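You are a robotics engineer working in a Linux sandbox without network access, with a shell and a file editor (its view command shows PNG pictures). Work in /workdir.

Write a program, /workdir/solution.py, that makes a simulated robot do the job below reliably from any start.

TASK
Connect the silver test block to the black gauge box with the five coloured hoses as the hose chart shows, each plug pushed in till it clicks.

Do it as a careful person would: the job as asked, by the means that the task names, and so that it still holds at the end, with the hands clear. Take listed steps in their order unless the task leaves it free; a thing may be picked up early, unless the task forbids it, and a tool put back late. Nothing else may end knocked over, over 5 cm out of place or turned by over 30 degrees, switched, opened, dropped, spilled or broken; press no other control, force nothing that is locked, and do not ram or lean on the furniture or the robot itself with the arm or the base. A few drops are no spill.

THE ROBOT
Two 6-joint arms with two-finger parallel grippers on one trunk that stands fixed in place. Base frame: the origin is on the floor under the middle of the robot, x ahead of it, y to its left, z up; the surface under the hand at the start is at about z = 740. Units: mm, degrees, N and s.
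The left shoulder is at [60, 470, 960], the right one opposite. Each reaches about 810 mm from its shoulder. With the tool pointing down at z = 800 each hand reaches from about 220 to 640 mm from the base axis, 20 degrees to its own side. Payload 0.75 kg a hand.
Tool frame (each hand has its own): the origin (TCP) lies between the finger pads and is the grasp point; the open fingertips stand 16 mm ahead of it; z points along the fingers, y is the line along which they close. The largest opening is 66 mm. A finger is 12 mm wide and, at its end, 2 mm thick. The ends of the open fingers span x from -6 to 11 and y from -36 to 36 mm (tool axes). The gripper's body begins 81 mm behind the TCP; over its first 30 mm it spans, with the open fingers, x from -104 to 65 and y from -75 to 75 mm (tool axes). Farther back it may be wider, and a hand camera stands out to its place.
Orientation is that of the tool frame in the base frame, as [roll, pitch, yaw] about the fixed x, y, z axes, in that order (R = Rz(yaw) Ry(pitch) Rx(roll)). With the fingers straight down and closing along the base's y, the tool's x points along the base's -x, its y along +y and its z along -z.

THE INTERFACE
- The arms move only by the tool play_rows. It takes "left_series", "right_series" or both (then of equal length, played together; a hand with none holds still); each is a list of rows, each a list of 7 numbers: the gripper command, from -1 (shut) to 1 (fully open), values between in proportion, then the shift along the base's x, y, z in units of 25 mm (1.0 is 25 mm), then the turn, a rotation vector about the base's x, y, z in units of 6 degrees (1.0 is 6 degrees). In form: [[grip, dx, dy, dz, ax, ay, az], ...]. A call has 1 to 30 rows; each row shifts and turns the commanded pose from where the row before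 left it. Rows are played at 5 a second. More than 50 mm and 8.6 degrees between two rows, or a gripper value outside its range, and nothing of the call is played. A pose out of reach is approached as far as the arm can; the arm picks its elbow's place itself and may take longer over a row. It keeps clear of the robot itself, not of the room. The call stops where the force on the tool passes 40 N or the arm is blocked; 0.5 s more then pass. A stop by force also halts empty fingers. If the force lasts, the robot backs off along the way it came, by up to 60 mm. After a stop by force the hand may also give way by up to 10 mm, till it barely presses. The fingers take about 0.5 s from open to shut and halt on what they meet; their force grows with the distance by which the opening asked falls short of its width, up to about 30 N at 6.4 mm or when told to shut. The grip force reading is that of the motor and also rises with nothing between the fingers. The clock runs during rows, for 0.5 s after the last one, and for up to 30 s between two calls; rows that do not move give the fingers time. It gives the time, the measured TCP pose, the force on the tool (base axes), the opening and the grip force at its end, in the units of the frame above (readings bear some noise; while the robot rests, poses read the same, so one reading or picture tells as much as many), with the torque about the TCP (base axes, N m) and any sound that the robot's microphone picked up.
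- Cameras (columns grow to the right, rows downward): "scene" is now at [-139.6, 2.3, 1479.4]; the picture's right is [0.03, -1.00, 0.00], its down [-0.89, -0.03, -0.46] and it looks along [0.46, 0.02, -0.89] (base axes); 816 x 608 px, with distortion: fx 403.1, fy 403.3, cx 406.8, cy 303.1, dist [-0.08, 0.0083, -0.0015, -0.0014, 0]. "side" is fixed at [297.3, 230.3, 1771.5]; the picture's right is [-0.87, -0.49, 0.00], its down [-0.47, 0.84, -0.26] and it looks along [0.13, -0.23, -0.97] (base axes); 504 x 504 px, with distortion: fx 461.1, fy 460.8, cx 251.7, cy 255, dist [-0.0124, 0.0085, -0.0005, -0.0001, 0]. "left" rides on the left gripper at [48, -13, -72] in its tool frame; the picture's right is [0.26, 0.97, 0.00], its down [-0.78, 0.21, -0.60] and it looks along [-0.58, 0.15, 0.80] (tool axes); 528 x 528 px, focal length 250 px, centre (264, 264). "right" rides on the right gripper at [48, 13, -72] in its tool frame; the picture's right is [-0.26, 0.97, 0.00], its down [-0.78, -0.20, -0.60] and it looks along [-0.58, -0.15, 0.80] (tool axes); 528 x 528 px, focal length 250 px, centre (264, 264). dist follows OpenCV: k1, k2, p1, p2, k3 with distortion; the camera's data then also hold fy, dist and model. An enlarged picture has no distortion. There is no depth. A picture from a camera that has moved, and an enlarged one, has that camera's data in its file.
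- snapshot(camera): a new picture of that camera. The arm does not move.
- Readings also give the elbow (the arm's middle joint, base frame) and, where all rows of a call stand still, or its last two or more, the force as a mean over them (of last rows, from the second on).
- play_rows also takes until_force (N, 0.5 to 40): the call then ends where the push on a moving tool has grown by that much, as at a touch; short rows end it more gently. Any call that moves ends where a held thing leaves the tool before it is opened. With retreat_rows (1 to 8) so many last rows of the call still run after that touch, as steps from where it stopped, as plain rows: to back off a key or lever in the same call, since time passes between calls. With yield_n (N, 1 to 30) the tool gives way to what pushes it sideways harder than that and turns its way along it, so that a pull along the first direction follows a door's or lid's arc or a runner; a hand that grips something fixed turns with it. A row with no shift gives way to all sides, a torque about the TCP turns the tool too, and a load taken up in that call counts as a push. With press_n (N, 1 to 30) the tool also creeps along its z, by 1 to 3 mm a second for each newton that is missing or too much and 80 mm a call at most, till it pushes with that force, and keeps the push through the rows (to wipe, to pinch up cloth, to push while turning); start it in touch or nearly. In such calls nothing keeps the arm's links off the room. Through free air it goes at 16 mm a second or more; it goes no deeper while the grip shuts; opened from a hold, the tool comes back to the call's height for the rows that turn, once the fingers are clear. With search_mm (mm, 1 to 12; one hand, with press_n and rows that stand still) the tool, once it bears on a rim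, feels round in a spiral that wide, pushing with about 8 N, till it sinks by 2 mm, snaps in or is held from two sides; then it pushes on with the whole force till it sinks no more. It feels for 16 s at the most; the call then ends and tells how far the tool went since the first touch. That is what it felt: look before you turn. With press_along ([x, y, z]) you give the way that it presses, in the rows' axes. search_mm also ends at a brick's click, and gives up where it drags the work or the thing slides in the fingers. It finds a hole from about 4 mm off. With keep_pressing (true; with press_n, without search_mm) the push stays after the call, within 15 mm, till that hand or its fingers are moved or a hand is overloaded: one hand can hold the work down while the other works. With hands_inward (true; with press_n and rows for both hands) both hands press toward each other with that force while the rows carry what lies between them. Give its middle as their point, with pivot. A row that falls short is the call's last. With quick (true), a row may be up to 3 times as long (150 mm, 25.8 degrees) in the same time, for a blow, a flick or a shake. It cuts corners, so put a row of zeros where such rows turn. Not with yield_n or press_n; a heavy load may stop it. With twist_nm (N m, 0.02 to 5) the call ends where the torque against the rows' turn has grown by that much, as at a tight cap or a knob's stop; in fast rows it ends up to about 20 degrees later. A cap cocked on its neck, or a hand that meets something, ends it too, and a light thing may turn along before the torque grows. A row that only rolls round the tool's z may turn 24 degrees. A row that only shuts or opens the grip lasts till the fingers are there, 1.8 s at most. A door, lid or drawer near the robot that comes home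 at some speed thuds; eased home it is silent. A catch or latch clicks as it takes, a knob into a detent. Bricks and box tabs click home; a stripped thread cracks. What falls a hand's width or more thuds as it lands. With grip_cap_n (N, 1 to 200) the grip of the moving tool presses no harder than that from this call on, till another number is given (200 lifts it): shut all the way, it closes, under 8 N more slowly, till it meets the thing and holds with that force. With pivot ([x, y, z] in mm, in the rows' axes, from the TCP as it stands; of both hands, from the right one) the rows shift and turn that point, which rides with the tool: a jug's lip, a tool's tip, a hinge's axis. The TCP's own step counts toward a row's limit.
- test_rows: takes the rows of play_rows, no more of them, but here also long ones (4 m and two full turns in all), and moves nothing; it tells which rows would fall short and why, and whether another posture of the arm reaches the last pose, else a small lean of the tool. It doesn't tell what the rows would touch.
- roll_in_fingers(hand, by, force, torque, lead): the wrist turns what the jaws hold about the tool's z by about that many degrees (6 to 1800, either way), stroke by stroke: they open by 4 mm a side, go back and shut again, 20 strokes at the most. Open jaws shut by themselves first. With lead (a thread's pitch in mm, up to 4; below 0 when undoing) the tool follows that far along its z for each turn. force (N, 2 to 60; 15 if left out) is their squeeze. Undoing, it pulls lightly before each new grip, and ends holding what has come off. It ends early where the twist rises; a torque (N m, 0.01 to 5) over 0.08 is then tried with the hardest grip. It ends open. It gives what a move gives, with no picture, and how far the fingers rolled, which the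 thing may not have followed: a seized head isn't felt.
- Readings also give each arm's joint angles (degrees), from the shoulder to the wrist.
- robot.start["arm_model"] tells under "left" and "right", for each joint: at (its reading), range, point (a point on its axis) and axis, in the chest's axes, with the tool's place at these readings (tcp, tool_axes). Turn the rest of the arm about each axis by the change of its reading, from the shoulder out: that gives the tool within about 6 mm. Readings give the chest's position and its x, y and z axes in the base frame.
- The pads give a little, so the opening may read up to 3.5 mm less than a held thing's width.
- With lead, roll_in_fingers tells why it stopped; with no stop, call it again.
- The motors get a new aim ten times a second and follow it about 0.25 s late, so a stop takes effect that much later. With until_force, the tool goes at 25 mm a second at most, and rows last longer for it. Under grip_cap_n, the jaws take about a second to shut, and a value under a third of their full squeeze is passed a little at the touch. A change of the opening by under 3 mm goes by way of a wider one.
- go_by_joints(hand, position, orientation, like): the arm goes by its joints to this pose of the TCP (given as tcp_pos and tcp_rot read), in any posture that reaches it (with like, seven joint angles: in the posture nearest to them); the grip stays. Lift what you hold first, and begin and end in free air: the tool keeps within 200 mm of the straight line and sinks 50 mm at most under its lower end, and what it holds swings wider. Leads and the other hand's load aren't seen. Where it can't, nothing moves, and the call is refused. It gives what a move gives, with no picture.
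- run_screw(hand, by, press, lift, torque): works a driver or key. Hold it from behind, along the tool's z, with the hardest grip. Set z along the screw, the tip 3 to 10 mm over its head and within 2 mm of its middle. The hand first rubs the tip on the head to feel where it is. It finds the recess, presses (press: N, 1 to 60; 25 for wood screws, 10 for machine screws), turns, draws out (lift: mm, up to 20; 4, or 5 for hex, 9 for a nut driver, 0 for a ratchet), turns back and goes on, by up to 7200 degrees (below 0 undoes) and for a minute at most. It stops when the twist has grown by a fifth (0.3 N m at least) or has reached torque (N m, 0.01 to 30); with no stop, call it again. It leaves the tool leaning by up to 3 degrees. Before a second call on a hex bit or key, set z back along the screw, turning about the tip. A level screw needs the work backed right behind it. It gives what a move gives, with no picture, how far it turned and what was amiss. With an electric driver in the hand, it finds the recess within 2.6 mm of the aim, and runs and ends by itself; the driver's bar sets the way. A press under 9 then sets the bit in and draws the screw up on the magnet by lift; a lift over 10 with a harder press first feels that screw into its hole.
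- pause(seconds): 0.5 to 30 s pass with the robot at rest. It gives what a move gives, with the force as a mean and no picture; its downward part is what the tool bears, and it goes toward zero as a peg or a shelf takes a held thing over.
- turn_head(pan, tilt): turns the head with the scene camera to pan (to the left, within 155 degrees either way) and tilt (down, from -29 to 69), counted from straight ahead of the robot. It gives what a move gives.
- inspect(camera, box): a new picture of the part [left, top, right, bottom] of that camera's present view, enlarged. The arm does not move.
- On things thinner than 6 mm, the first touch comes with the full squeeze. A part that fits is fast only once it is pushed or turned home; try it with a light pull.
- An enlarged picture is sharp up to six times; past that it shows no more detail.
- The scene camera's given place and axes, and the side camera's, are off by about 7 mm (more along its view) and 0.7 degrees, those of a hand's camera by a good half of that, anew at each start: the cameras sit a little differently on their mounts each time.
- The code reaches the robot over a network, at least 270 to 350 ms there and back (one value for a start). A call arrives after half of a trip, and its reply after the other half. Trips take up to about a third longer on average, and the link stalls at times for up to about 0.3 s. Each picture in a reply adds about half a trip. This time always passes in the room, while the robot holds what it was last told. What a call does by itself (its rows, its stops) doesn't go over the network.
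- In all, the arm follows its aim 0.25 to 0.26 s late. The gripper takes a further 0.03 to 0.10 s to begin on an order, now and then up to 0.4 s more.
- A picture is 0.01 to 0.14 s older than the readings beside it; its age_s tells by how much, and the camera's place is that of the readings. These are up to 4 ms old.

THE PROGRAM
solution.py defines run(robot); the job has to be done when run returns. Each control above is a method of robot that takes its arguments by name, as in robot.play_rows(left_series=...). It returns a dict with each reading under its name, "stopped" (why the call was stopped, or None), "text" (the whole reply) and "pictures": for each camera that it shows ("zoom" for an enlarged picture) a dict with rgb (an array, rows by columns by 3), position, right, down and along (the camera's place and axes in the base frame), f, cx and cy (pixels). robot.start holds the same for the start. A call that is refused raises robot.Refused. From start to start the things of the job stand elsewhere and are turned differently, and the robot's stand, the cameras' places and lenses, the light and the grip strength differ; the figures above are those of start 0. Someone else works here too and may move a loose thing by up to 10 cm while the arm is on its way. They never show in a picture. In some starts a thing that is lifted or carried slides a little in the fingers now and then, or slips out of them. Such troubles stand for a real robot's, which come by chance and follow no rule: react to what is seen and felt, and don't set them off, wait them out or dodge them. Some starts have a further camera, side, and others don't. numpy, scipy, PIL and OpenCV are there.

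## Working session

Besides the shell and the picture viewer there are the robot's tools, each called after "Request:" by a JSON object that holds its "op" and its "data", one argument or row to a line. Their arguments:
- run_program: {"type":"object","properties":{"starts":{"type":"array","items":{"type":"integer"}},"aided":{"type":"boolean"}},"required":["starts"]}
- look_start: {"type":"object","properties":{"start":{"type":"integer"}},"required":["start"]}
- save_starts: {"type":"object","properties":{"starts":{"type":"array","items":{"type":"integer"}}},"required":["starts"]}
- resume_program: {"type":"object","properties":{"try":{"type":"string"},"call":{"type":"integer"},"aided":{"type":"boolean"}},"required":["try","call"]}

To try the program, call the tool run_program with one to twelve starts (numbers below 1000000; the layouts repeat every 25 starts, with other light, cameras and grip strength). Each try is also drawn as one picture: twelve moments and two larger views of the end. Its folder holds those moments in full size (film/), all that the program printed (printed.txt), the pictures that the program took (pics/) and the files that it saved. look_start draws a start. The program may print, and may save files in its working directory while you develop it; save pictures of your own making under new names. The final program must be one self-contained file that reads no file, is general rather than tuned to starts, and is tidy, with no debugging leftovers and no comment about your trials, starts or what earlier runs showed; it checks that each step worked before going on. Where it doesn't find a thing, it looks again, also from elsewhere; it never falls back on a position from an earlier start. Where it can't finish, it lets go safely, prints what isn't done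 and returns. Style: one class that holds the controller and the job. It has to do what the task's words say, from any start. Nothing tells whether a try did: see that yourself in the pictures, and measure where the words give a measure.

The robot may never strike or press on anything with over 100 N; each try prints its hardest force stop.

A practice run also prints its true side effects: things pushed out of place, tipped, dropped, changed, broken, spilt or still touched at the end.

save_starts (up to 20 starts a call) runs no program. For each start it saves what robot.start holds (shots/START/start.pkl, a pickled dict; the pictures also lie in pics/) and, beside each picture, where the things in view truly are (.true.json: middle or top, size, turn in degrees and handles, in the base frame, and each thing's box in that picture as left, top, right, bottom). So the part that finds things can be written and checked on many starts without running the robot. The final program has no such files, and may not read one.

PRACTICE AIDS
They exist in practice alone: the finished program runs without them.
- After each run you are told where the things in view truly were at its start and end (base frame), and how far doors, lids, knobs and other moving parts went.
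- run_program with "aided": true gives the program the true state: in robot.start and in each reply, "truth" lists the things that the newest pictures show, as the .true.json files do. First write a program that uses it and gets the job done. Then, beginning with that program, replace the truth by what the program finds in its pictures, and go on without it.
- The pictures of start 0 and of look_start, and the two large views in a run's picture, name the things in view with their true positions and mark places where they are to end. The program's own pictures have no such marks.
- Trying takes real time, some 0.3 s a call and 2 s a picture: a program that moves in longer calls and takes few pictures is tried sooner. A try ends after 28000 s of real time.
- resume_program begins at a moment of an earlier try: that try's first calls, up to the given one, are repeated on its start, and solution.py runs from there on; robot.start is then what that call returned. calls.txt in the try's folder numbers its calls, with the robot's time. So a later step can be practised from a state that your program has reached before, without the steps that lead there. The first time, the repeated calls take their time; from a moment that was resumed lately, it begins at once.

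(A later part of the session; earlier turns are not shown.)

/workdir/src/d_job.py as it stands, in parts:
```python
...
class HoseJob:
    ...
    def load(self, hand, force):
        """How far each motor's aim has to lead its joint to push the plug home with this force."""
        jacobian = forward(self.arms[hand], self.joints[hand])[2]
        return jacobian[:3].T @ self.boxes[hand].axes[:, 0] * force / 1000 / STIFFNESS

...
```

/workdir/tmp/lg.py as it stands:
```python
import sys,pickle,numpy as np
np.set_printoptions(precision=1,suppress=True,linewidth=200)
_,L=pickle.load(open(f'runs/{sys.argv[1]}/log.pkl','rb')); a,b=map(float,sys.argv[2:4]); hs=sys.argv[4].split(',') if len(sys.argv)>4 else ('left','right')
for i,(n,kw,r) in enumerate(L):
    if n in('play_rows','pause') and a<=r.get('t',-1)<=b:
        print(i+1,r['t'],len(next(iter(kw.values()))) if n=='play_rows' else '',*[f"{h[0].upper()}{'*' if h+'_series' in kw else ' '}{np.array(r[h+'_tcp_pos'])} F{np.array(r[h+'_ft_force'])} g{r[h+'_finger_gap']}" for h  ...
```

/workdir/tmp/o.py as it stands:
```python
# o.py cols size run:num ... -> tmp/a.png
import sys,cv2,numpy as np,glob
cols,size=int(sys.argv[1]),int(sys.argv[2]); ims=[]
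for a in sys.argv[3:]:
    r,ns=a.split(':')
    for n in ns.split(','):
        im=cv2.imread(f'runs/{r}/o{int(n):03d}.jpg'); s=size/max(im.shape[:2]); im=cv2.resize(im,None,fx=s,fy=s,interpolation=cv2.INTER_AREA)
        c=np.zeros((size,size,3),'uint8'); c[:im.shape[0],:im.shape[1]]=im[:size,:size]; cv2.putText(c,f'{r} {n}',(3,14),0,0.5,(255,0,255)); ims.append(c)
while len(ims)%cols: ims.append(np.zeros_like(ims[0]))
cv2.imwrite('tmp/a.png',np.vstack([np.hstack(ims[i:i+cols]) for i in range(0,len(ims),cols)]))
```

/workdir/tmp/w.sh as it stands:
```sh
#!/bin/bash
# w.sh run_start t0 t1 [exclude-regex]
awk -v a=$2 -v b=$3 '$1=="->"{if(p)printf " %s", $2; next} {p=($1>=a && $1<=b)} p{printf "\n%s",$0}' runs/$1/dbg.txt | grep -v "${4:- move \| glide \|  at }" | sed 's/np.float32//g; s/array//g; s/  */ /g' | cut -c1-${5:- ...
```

View /workdir/tmp/a.png

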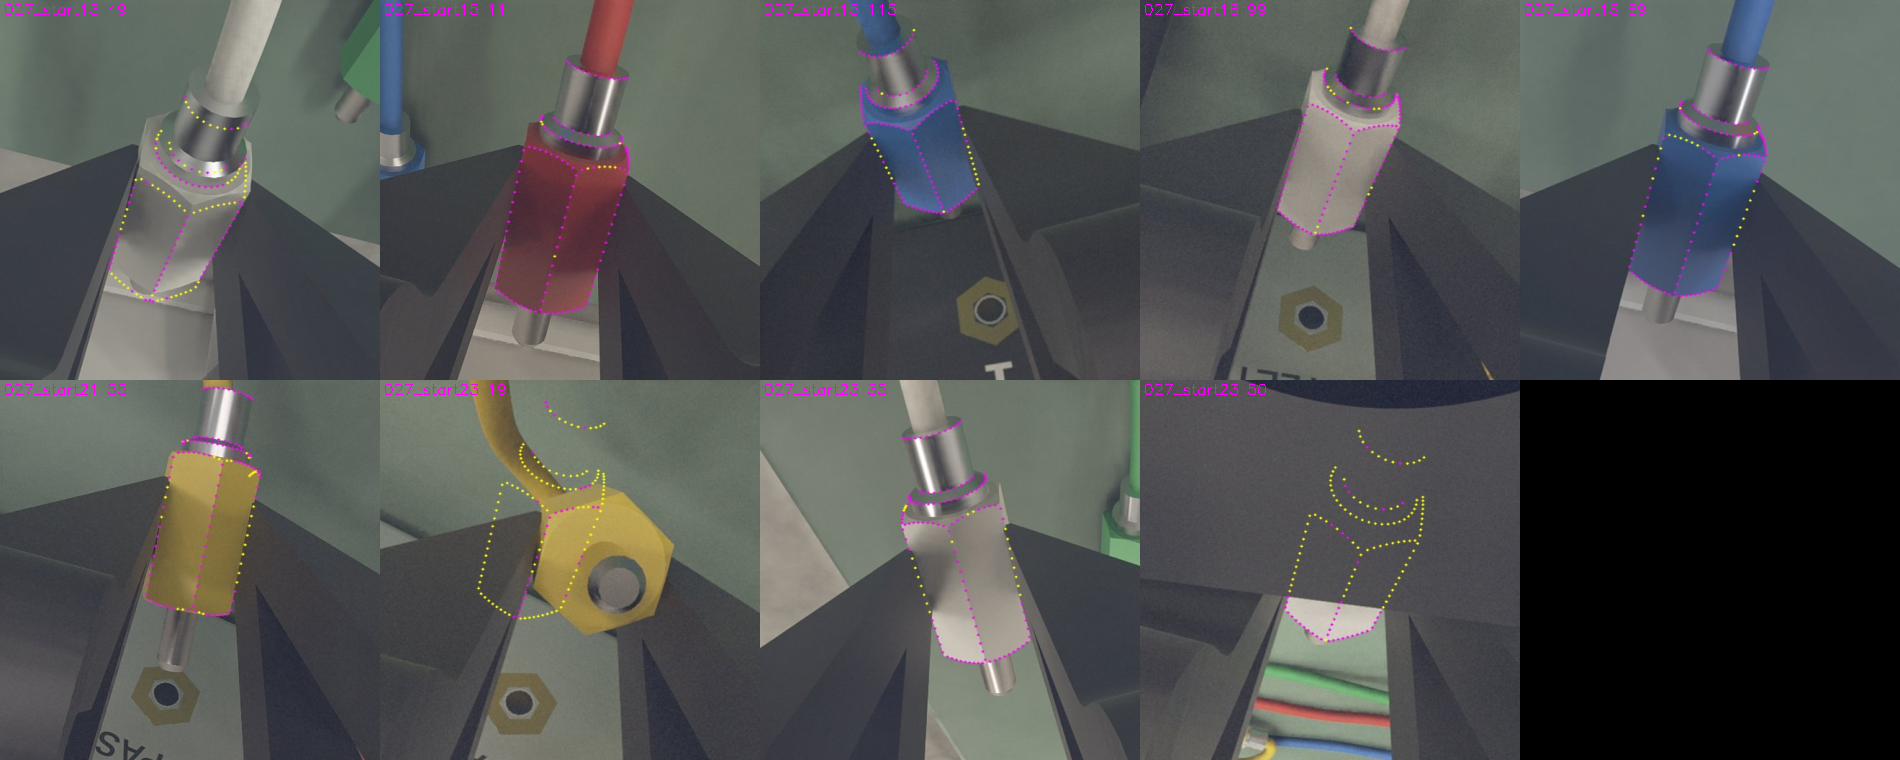

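```bash
cd /workdir; tmp/w.sh 027_start23 45 103 'order\|box\|  at\|lying\|grasp\|spot\|hose' 150; python3 tmp/lg.py 027_start23 285 345 left | awk 'NR<6 || /L\*/'
```

```text
 45.2 move right [ 473.42 -361.93 758.86] err [0.38 1.93 2.04] [ 0.17 -0.58 -0.91]
 47.7 move right [ 473.62 -361.92 758.91] err [-0.22 2.12 0.39] [ 0.08 -0.29 0. ]
 51.9 move left [492.97 195.99 805.81] err [-0.27 0.61 -1.11] [0.1 0.09 0.16]
 51.9 move right [ 474.17 -344.7 803.89] err [ 1.43 -1.4 -3.69] [-0.19 0.56 1.78]
 51.9 held left [ 3.35 0.54 11.92] pitch 24.31 yaw 0.98 q 0.52 gap 14.10 o011
 51.9 held right [ 0.74 -0.4 12.06] pitch 21.87 yaw -0.37 q 0.73 gap 14.30 o012
 63.9 move left [452.53 4.16 825. ] err [ 3.47 1.54 -4.7 ] [3.4 0.53 0.63]
 63.9 move right [ 426.64 -305.84 825. ] err [-1.04 -0.06 -1. ] [0.28 1.83 0.02]
 66.4 move left [474.51 5.36 789.12] err [-3.81 1.64 0.28] [-0.15 -0.02 0.16]
 66.4 held left [ 3.57 0.48 11.66] pitch 24.55 yaw 0.26 q 0.56 gap 14.10 o013
 66.4 socket left q 0.72 shown 1.00 sd [0.56 0.03 0.25] [0.55 0.95 0.99] rel [63.47 11.14 0.49] o014
 69.7 move left [488.53 13.52 788.99] err [-2.23 -1.82 -2.29] [ 0.06 0.21 -0.31]
 69.7 held left [ 3.56 0.49 11.67] pitch 24.54 yaw 0.12 q 0.56 gap 14.10 o015
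 69.7 socket left q 0.56 shown 0.98 sd [0.47 0.03 0.21] [0.5 0.73 0.82] rel [48.21 1.78 2.72] o016
 72.6 move left [496.29 15.09 788.53] err [-4.19 -2.09 -1.73] [-0.03 0.57 -0.05]
 74.3 glide left [8.47 1.74 1.99] err [-1.71 -1.33 -0.39] [-1 1 -1 1 1 -1]
 74.3 held left [ 3.59 0.49 11.64] pitch 24.56 yaw 0.08 q 0.55 gap 14.10 o017
 74.3 socket left q 0.48 shown 0.78 sd [0.37 0.03 0.19] [0.41 0.49 0.49] rel [36.21 1.34 0.57] o018
 76.7 glide left [ 4.82 1.38 -0.11] err [-2.08 -0.2 -1.68] [-1 1 -1 1 1 -1]
 78.2 glide left [4.62 0.2 1.77] err [0.86 0.53 0.03] [-1 1 -1 1 1 -1]
 79.5 glide left [ 1.12 -0.49 -0.07] err [-0.17 -0.09 0.67] [-1 1 -1 1 1 -1]
 80.8 glide left [ 1.67 0.09 -0.67] err [-0.75 0.13 -0.33] [-1 1 -1 1 1 -1]
 80.8 lined [57.29 -0.53 -1.07] q [ 47.56 52.67 63.47 -12.31 36.25 68.81]
 82.1 slide F 0.0 [ 0.49 -0.47 -0.47] lead [-0.14 0.99 -0.1 -0.03 0.06 -0.02] [-20.3, 13.9, 4.2] 
 83.4 slide F 0.0 [ 1.16 -0.87 -0.76] lead [-0.25 1.11 -0.44 0.05 0.35 -0.21] [-20.6, 14.4, 3.1] 
 84.6 slide F 1.1 [ 1.39 -1.13 -1.07] lead [-0.6 0.91 -0.18 -0.28 -0.16 -0.16] [-25.1, 15.6, 4.7] 
 86.0 slide F 2.5 [ 1.44 -1.07 -1.19] lead [-0.96 0.76 -0.04 -0.85 -0.6 0.29] [-17.8, 7.1, 4.4] 
 87.2 slide F 4.0 [ 1.52 -1.31 -1.27] lead [-1.41 0.69 -0.22 -1.12 -0.52 0.31] [-31.6, 17.2, 6.3] 
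 88.5 slide F 5.6 [ 2.55 -1.33 -1.22] lead [-1.79 0.56 -0.3 -1.29 -0.45 0.35] [-25.6, 9.1, 4.4] 
 89.8 slide F 6.4 [ 5.36 -2.17 0.04] lead [-1.96 0.43 -0.07 -1.27 -0.36 0.52] [-30.1, 13.3, 3.3] 
 91.1 press [ 8.82 -2.32 1.57] lead [-2.34 0.15 0.29 -1.46 -0.46 0.45] [-28.5, 11.0, 1.0] 
 92.4 press [10.92 -1.73 2.46] lead [-2.77 0.03 0.29 -1.67 -0.56 0.69] [-27.8, 7.7, -0.1] 
 93.7 press [23.32 1.28 10.77] lead [-2.44 -0.09 1.44 -1.67 -0.96 0.7 ] [-18.7, -1.4, 7.5] 
 96.3 RESULT yellow left lean [ 26. -22.] seated True click False [26.78 1.84 13.26]
 98.6 move left [512.09 18.24 801. ] err [11.71 5.76 -2.1 ] [-0.02 -0.53 0.63]
101.7 move left [472.62 12.09 789.01] err [0.68 0.91 7.09] [-0.16 -0.59 0.14]
101.7 held left [ 1.14 -6.55 24.38] pitch 17.11 yaw -2.12 q 0.19 gap 14.10 o019
101.7 BADHOLD left
197 286.0 6 L*[262.7 145.  758.9] F[ 0.3 -2.6  3.1] g21.6  
200 289.1 1 L*[263.2 145.9 758.4] F[ 0.4 -0.9  4.2] g14.1  
201 291.2 6 L*[264.3 132.5 803.4] F[ 0.4  1.8 -5.7] g14.1  
204 300.0 30 L*[268.   43.2 957.3] F[ 2.9 -7.   1.9] g14.1  
205 302.7 9 L*[217.6  45.  827.6] F[ 1.5 -1.8  6.6] g14.1  
231 337.9 8 L*[218.8  47.3 802.2] F[ 0.8 -2.7  3.9] g14.1  
233 343.6 20 L*[351.4 123.3 833.7] F[-6.5 10.4  0.4] g14.1  
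```

```bash
cd /workdir; tmp/w.sh 027_start17 76 92 'order\|box\|  at\|lying\|grasp\|spot\|hose' 150; tmp/w.sh 027_start24 221 230 'order\|box\|  at\|grasp\|hose [gry]' 170;  tmp/w.sh 027_start24 356 372 'order\|box\|  at\|hose [gry]' 170; grep -A1 'socket right' runs/027_start17/dbg.txt | grep -o 'o[0-9]*$' | tr -d 'o' | sed 's/^0*//' | head -5 | paste -sd, > tmp/l.txt; python3 tmp/o.py 5 380 027_start17:$(cat tmp/l.txt)
```

```text
 77.8 RESULT yellow left lean [22. 0.] seated True click True [11.01 0.27 -0.52]
 81.3 move left [445.14 188.28 832.55] err [-0.54 1.02 -0.95] [-0.19 -0.3 -0.28]
 83.9 move right [ 455.86 -182.96 782.06] err [ 1.14 -0.64 1.14] [0.12 0.12 0.29]
 83.9 held right [-0.44 -0.7 10.82] pitch 21.88 yaw -0.36 q 0.80 gap 13.80 o017
 83.9 socket right q 0.06 shown 0.81 sd [4.27 1.21 1.78] [2.91 3.72 3.83] rel [ 58.6 -18.86 -0.8 ] o018
 86.6 move right [ 456.94 -192.91 782.01] err [ 0.16 -0.29 -0.41] [-0.28 0.06 -0.23]
 86.6 held right [-0.43 -0.68 10.81] pitch 21.88 yaw -0.31 q 0.80 gap 13.80 o019
 86.6 socket right q 0.18 shown 0.53 sd [3.14 0.79 1.11] [2.24 3.2 3.57] rel [ 57.36 -14.13 14.63] o020
 89.7 move right [ 455.01 -172.96 782.06] err [-0.71 -0.84 -1.36] [ 0.21 -0.3 0.19]
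 89.7 held right [-0.44 -0.69 10.82] pitch 21.88 yaw -0.29 q 0.81 gap 13.80 o021
 89.7 socket right q 0.00 shown 0.79 sd [6.76 1.74 2.65] [3.89 3.93 3.95] rel [ 64.89 -12.75 3.97] o022
 89.7 NOSOCKET right

221.1 move left [300 470 980] err [ 2.9 -2.6 8. ] [ 0.36 -1.06 0.4 ]
221.1 move right [ 300 -470 980] err [ 3.4 7.3 20.5] [ 0.21 -1.91 -0.18]
221.1 hose blue 564 {'yellow', 'red'} [('right', ([ 442., -203.]), -90.0, (1.4), set()), ('left', ([472., 341.]), 95.0, (1.27), set())]
221.1 hose white 589 {'red'} [('left', ([375., 431.]), 85.0, (1.36), set()), ('right', ([ 303., -115.]), -100.0, (1.34), set())]
221.1 ==== connect blue
229.5 move right [ 443.41 -210.3 823.5 ] err [ -2.41 -5.4 -11. ] [-1.2 0.62 0.09]
229.5 move left [466.63 333.01 823.5 ] err [-5.03 1.99 -9.5 ] [ 1.1 1.2 -0.04]
229.5 spot right [(([-2.41, -3.7 ]), -90.0, (1.13), (0.33))]
229.5 lying right [ 441.25 -209.95 748.73] [0.25 4.05 0.23] yaw -96.34 rel [36.08 1.47 53.52] 27.05 q 0.75 o045
229.5 spot left [(([4.37, 6.99]), 100.0, (1.14), (0.5))]
229.5 lying left [470.81 337.72 748.11] [-0.19 -2.28 -0.39] yaw 92.06 rel [ 24.56 -10.8 60.7 ] 21.92 q 0.70 o046
229.5 MISSED ['left']

356.9 move left [300 470 980] err [ 3. -3.5 7.5] [-1.27 0.14 0.41]
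356.9 move right [ 300 -470 980] err [ 1. 4.4 12.8] [ 1.63 0.48 -0.81]
356.9 hose blue 560 {'yellow', 'white', 'red'} [('right', ([ 442., -203.]), -90.0, (1.4), set()), ('left', ([472., 343.]), 90.0, (1.29), set())]
356.9 ==== connect blue
356.9 test_rows: left hand would fall short: row 1 (row 1: joint 6 at its end (1 is at the shoulder); short by 18.0 mm and 3.0 degrees; another posture of the arm reaches
356.9 test_rows: left hand would fall short: row 1 (row 1: joint 6 at its end (1 is at the shoulder); short by 20.0 mm and 3.0 degrees; another posture of the arm reaches
356.9 test_rows: left hand would fall short: row 1 (row 1: joint 6 at its end (1 is at the shoulder); short by 26.0 mm and 4.0 degrees; another posture of the arm reaches
356.9 grasp left -10 -14 [22.0]
356.9 FETCH left blue [470. 262.] 75.03 17.46
365.5 move left [464.57 253.08 823.5 ] err [ -1.67 4.62 -10.9 ] [ 0.9 0.88 -0.34]
365.5 take left [ 6.47 22.11] 90.53 22.00 False
369.1 move left [463.07 247.09 866.3 ] err [ 1.03 -1.59 2.5 ] [ 0.3 -0. 0.2]
```

View /workdir/tmp/a.png

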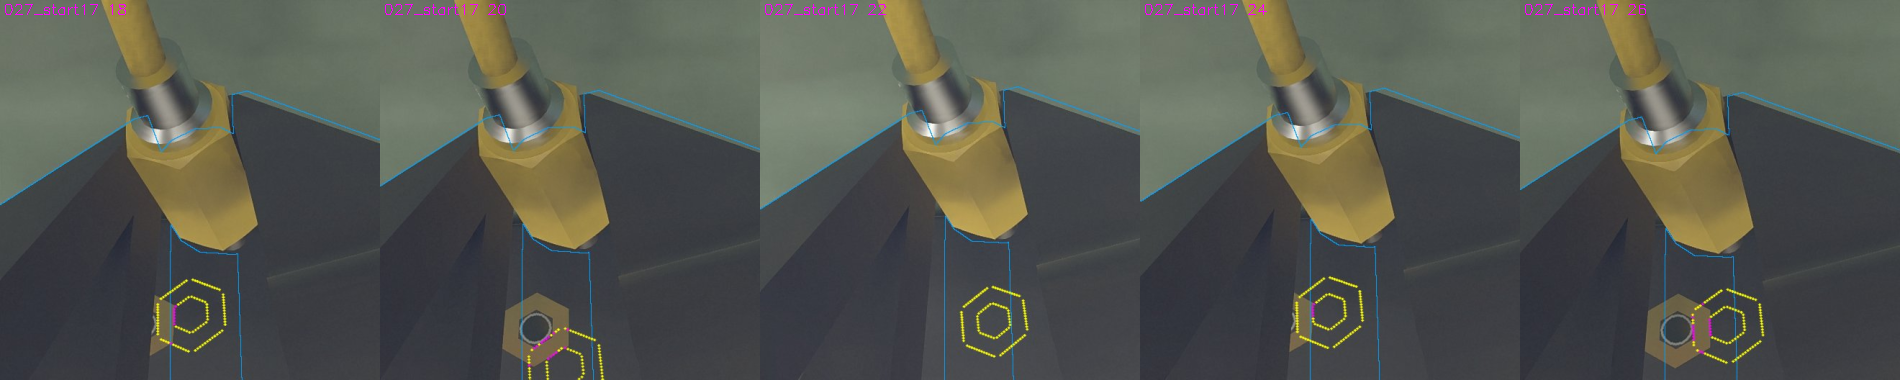

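```bash
cd /workdir; cat > tmp/oo.sh <<'E'
#!/bin/bash
# oo.sh run_start t0 t1 regex -> run:n,n
echo -n "$1:"; awk -v a=$2 -v b=$3 -v r="$4" '$1=="->"{if(p)print substr($2,2)+0; next} {p=($1>=a && $1<=b && $0~r)}' runs/$1/dbg.txt | paste -sd,
E
chmod +x tmp/oo.sh; python3 tmp/o.py 5 380 $(tmp/oo.sh 027_start17 284 308 'lying right') $(tmp/oo.sh 027_start22 255 270 'lying right') $(tmp/oo.sh 027_start23 525 537 'lying right') $(tmp/oo.sh 027_start15 368 381 'lying left') $(tmp/oo.sh 027_start23 15 55 'lying left|held left') | tail -1; tmp/w.sh 027_start17 275 308 'order\|box\|move\|hose [gby]\|left' 170; tmp/w.sh 027_start22 255 270 'order\|box\|move\|hose\|left' 170;  tmp/w.sh 027_start23 525 537 'order\|box\|move\|hose\|left' 170; tmp/w.sh 027_start15 368 381 'order\|box\|move\|hose\|right' 170;
```

```text
275.9 ==== connect red
284.6 spot right [(([-1.49, -1.66]), 95.0, (1.11), (0.5))]
284.6 lying right [ 360.65 -250.06 742.09] [-0.35 -0.06 -6.41] yaw 91.11 rel [35.82 3.15 67.97] -30.30 q 0.56 o079
284.6 test_rows: right hand would fall short: row 1 (row 1: joint 6 at its end (1 is at the shoulder); short by 23.0 mm and 59.0 degrees; another posture of the arm reach
284.6 test_rows: right hand would fall short: row 1 (row 1: the arm can't take that pose from this posture; short by 27.0 mm and 69.0 degrees; another posture of the arm 
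284.6 grasp right 0 14 [22.0, 28.0]
301.8 lying right [ 354.97 -253.44 753.28] [-5.67 -3.38 11.2 ] yaw 91.81 rel [ 3.83 5.76 24.97] 34.56 q 0.11 o081
301.8 grasp right 0 0 [22.0, 28.0]
306.8 lying right [ 360.61 -239.28 740.32] [-0.04 10.78 -1.77] yaw 91.09 rel [-7.15 6.22 31.03] 35.38 q 0.12 o083
306.8 grasp right 0 0 [22.0, 28.0]

259.4 spot right [(([ 0.24, -6.78]), -70.0, (1.32), (1.0))]
259.4 lying right [ 451.76 -303.92 752.63] [-1.24 7.08 4.13] yaw -77.34 rel [25.49 4.53 55.18] 20.43 q 0.75 o043
259.4 grasp right 0 -24 [22.0, 28.0]
264.1 lying right [ 456.33 -300. 752.48] [ 4.57 3.92 -0.15] yaw -77.62 rel [ 7.31 6.36 33.97] 20.51 q 0.78 o045
264.1 grasp right 0 -24 [22.0, 28.0]
268.9 lying right [ 456.72 -299.79 752.76] [0.39 0.21 0.28] yaw -77.64 rel [ 4.08 -1.73 15.91] 22.71 q 0.72 o047
268.9 grasp right 0 -24 [22.0, 28.0]

526.9 spot right [(([ 4.22, -4.19]), -95.0, (1.27), (0.67))]
526.9 lying right [ 422.06 -337.77 749.12] [0.06 6.23 0.62] yaw -89.69 rel [30.74 6.95 57.32] 23.39 q 0.64 o082
526.9 grasp right 0 -19 [22.0, 28.0]
531.6 lying right [ 421.17 -336.52 748.86] [-0.89 1.25 -0.27] yaw -89.59 rel [ 5.13 2.1 33.6 ] 22.31 q 0.56 o084
531.6 grasp right 0 -19 [22.0, 28.0]
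536.3 lying right [ 421.48 -336.79 748.33] [ 0.3 -0.27 -0.52] yaw -89.54 rel [ 4.82 -1.67 14.38] 22.38 q 0.58 o086
536.3 grasp right 0 -19 [22.0, 28.0]

371.3 spot left [(([-0.34, -5.76]), 90.0, (1.17), (0.5))]
371.3 lying left [335.27 220.36 746.57] [-1.73 -0.64 -1.93] yaw 89.00 rel [36.06 -2.55 55.26] 25.07 q 0.65 o078
371.3 grasp left 0 -8 [22.0, 28.0]
375.6 lying left [336.55 222.25 745.41] [ 1.27 1.89 -1.17] yaw 89.07 rel [-2.88 0.96 33.46] 21.43 q 0.73 o080
375.6 grasp left 0 -8 [22.0, 28.0]
379.9 lying left [337.24 222.87 745.4 ] [ 0.7 0.62 -0. ] yaw 89.17 rel [ 0.49 -1.3 14.86] 21.68 q 0.76 o082
379.9 grasp left 0 -8 [22.0, 28.0]
```

View /workdir/tmp/a.png

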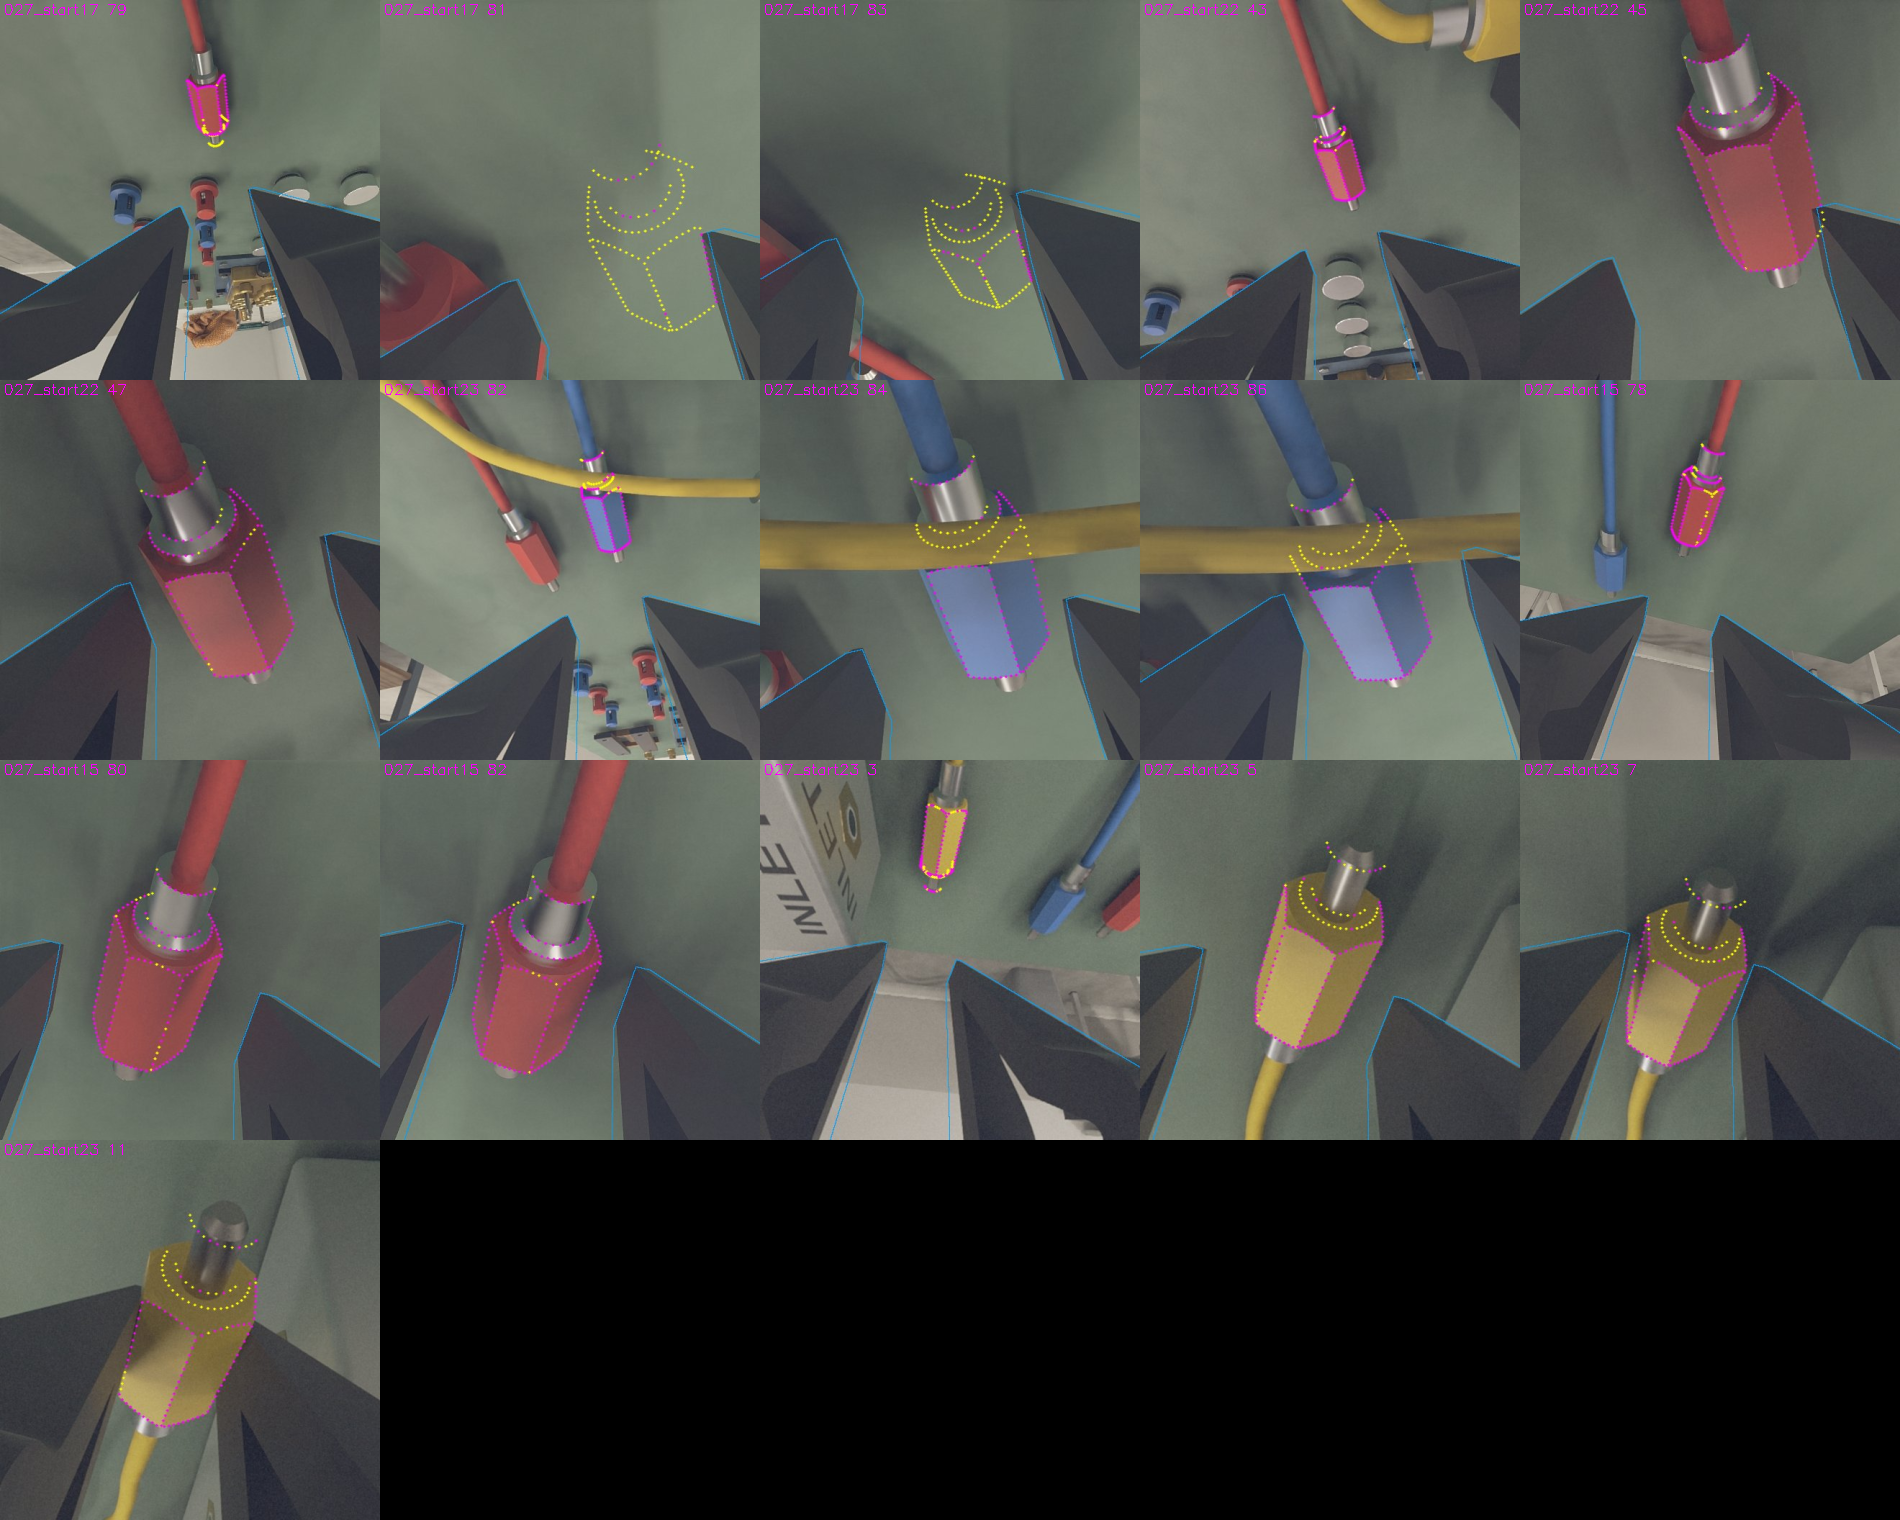

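```bash
cd /workdir; cp -r src tmp/src_v5; python3 - <<'E'
import pickle,numpy as np,glob
for d in sorted(glob.glob('runs/02[467]_*')):
    try: _,L=pickle.load(open(d+'/log.pkl','rb'))
    except Exception: continue
    last={}; out=[]
    for i,(n,kw,r) in enumerate(L):
        for t in r.get('truth') or []:
            if t['name'] in('silver test block','black gauge box'):
                p=np.array(t['centre'])
                if t['name'] in last and np.linalg.norm(p-last[t['name']])>6: out.append((r.get('t'),t['name'][:5],(p-last[t['name']]).round().tolist()))
                last[t['name']]=p
    if out: print(d,out[:5])
E
for s in 12 13 14 15 16 17 18 20 21 22 23 24; do echo -n "$s: "; grep 'spot' runs/027_start$s/dbg.txt | sed 's/np.float32//g; s/array//g; s/  */ /g' | grep -o '\[(( *\[[^]]*\]' | tr -d '([]' | awk -F, '{d=sqrt($1*$1+$2*$2); printf "%d ",d}'; echo; done
```

```text
runs/024_start10 [(78.2, 'silve', [-11.0, 2.0, 0.0])]
runs/024_start2 [(173.8, 'black', [7.0, -3.0, 0.0])]
runs/024_start4 [(160.3, 'silve', [-44.0, -34.0, 0.0]), (209.9, 'silve', [-9.0, -4.0, 0.0]), (252.2, 'black', [24.0, -17.0, 0.0]), (506.6, 'silve', [-16.0, -18.0, 0.0])]
runs/024_start7 [(513.3, 'black', [-5.0, 5.0, 0.0])]
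runs/024_start8 [(208.7, 'black', [-69.0, 55.0, 0.0]), (356.2, 'black', [6.0, -4.0, 0.0]), (521.4, 'black', [6.0, -7.0, 0.0])]
12: 26 11 4 7 11 3 3 15 2 1 8 17 7 
13: 10 12 3 6 7 5 9 3 5 8 4 4 9 4 
14: 9 7 7 4 5 2 3 4 6 9 10 10 10 6 
15: 3 8 4 6 8 4 9 3 4 5 6 0 2 
16: 33 21 6 8 5 6 9 8 10 8 6 
17: 14 12 6 4 2 7 4 5 8 14 13 26 11 11 
18: 7 17 22 13 15 16 18 10 17 12 
20: 25 19 16 21 15 22 16 14 22 18 
21: 19 19 5 7 6 10 6 7 14 13 10 
22: 11 12 12 11 6 9 7 8 11 9 7 11 
23: 15 8 6 6 4 1 2 2 4 6 3 5 5 
24: 9 6 6 3 4 8 3 9 4 7 
```

```bash
cd /workdir && ls && wc -l src/* && cat build.sh && cat src/a_head.py src/b_geo.py
```

```text
__pycache__
build.sh
pics
runs
shots
solution.py
src
start0
tmp
   51 src/a_head.py
  100 src/b_geo.py
  408 src/c_vis.py
  728 src/d_job.py
   42 src/dev.py
 1329 total
#!/bin/bash
# usage: build.sh [final | "python overrides"]
cd /workdir
if [ "$1" = final ]; then cat src/a_head.py src/b_geo.py src/c_vis.py src/d_job.py | grep -v '#dbg' > solution.py
else cat src/a_head.py src/b_geo.py src/c_vis.py src/d_job.py src/dev.py > solution.py; echo -e "$1" >> solution.py; fi
python3 -m py_compile solution.py && wc -l solution.py
"""Connects the test block to the gauge box with the five hoses of the hose chart.

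Each hose is taken by both plugs: the left hand serves the block, the right hand the gauge
box. The scene camera finds boxes and hoses; the hand cameras measure plug and socket.
Lengths are in mm, forces in N, and angles in degrees except for those of the joints.
"""
from itertools import permutations
from types import SimpleNamespace

import cv2
import numpy as np
from scipy import ndimage, sparse
from scipy.sparse.csgraph import dijkstra
from scipy.spatial.distance import cdist
from scipy.spatial.transform import Rotation

HANDS = ("left", "right")
SIDE = {"left": 1, "right": -1}
OTHER = {"left": "right", "right": "left"}
BOX_NAME = {"left": "test block", "right": "gauge box"}
COLOURS = ("blue", "green", "red", "yellow", "white")
CHART = {"blue": (0, 0), "green": (1, 2), "red": (2, 1), "yellow": (3, 4), "white": (4, 3)}

BENCH = 740.0
LYING_Z = BENCH + 8.5                       # axis of a plug that lies on the bench
HOSE_Z = BENCH + 3.3
SOCKET_Z = BENCH + 36.0
CARRY_Z = BENCH + 85.0
SOCKET_PITCH = {"left": 50.0, "right": 55.0}
BOX_SIZE = {"left": (80.0, 276.0), "right": (90.0, 290.0)}
HEXAGON, PIN_TIP = 12.77, 24.4              # from the middle of the plug's hexagon to its ends
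SEAT = 7.4                                  # depth of the pin at the catch
HOSE_LENGTH = 500.0
PAD_X, FINGER_TIP = 2.5, 16.0               # middle and end of the fingers, tool axes
FULL_OPENING, GRASP_OPENING, NARROW_OPENING = 66.0, 28.0, 22.0
GRASP_BACK = 1.5                            # pads behind the middle of the hexagon
PITCH = 22.0                                # lean of the tool that keeps the fingers off the box
HOSE_PITCH, LAY_YAW = 10.0, 80.0
GRASP_DEPTH = 5.0                           # fingertips below the axis of a held plug
IN_HAND = np.array([PAD_X - GRASP_BACK, 0, FINGER_TIP - GRASP_DEPTH])
ROUNDS = 24

PLAY = np.radians([0.15, 1.15, 0.43, 0.17, 0.26, 0.17])     # half the friction band of each joint
STIFFNESS = np.array([100.0, 95.0, 190.0, 40.0, 90.0, 60.0])  # N m per radian
WRIST, ARM = 200.0, 606.0                   # from the TCP to the wrist, and on to the shoulder

MAP_CORNER = np.array([160.0, -540.0])      # top view of the bench, one cell a mm
MAP_SIZE = (590, 1080)
UP = np.array([0.0, 0.0, 1.0])


# ---------------------------------------------------------------- geometry

def ramp(x, start, end):
    return np.clip((x - start) / (end - start), 0, 1)


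def unit(v):
    return v / np.maximum(np.linalg.norm(v, axis=-1, keepdims=True), 1e-9)


def turn(rotvec):
    return Rotation.from_rotvec(rotvec).as_matrix()


def turn_between(before, after):
    return Rotation.from_matrix(after @ before.T).as_rotvec()


def turn_onto(a, b):
    """The smallest rotation that takes direction a to direction b."""
    normal = np.cross(a, b)
    return turn(unit(normal) * np.arctan2(np.linalg.norm(normal), a @ b))


def heading(yaw, roll=0.0):
    """Axes whose x is level and points along yaw."""
    return Rotation.from_euler("ZX", [yaw, roll], degrees=True).as_matrix()


def rolls(angles):
    return turn(np.outer(np.radians(angles), [1, 0, 0]))


def yaw_of(direction):
    return np.degrees(np.arctan2(direction[1], direction[0]))


def tool_axes(yaw, pitch=0.0, roll=0.0):
    """Fingers down round a plug that points along yaw; pitch leans them toward its pin."""
    return heading(yaw, roll) @ turn([0, np.radians(180 - pitch), 0])


def lattice(*ranges):
    return np.stack(np.meshgrid(*ranges, indexing="ij"), -1).reshape(-1, len(ranges)).astype(float)


def distance(a, b):
    return np.linalg.norm(np.asarray(a)[..., :2] - np.asarray(b)[..., :2], axis=-1)


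def length_of(course):
    return distance(course[1:], course[:-1]).sum()


def hose_loop(starts, outwards):
    """How a hose will lie whose ends leave these places in these directions."""
    part = np.linspace(0, 1, 60)[:, None]
    for handle in range(60, 400, 10):
        a, d = starts
        b, c = starts + handle * outwards
        loop = (1 - part) ** 3 * a + 3 * part * (1 - part) * ((1 - part) * b + part * c) + part ** 3 * d
        if length_of(loop) > HOSE_LENGTH:
            break
    return loop


def make_arm(model, chest):
    used = [i for i, axis in enumerate(model["axis"]) if np.any(axis)]
    return SimpleNamespace(
        used=used, at=np.radians(model["at"])[used], range=np.radians(model["range"])[used],
        points=np.array(model["point"])[used] + chest, axes=unit(np.array(model["axis"])[used]),
        tcp=np.array(model["tcp"]) + chest,
        tool=Rotation.from_matrix(np.transpose(model["tool_axes"])).as_matrix())


def forward(arm, joints):
    """Place and axes of the tool, and the Jacobian."""
    rot, shift, axes, points = np.eye(3), np.zeros(3), [], []
    for axis, point, step in zip(arm.axes, arm.points, turn(arm.axes * (joints - arm.at)[:, None])):
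        axes.append(rot @ axis)
        points.append(rot @ point + shift)
        shift = shift + rot @ (point - step @ point)
        rot = rot @ step
    tcp = rot @ arm.tcp + shift
    return tcp, rot @ arm.tool, np.c_[np.cross(axes, tcp - np.array(points)), axes].T


def inverse(arm, pos, axes, joints):
    weight = np.array([1, 1, 1, WRIST, WRIST, WRIST])
    for _ in range(40):
        now, rot, jacobian = forward(arm, joints)
        jacobian = jacobian * weight[:, None]
        error = np.r_[pos - now, turn_between(rot, axes)] * weight
        step = np.linalg.solve(jacobian.T @ jacobian + 25 * np.eye(6), jacobian.T @ error)
        joints = joints + step * min(1, 0.3 / max(abs(step).max(), 1e-9))
        if abs(step).max() < 1e-6:
            break
    return joints
```

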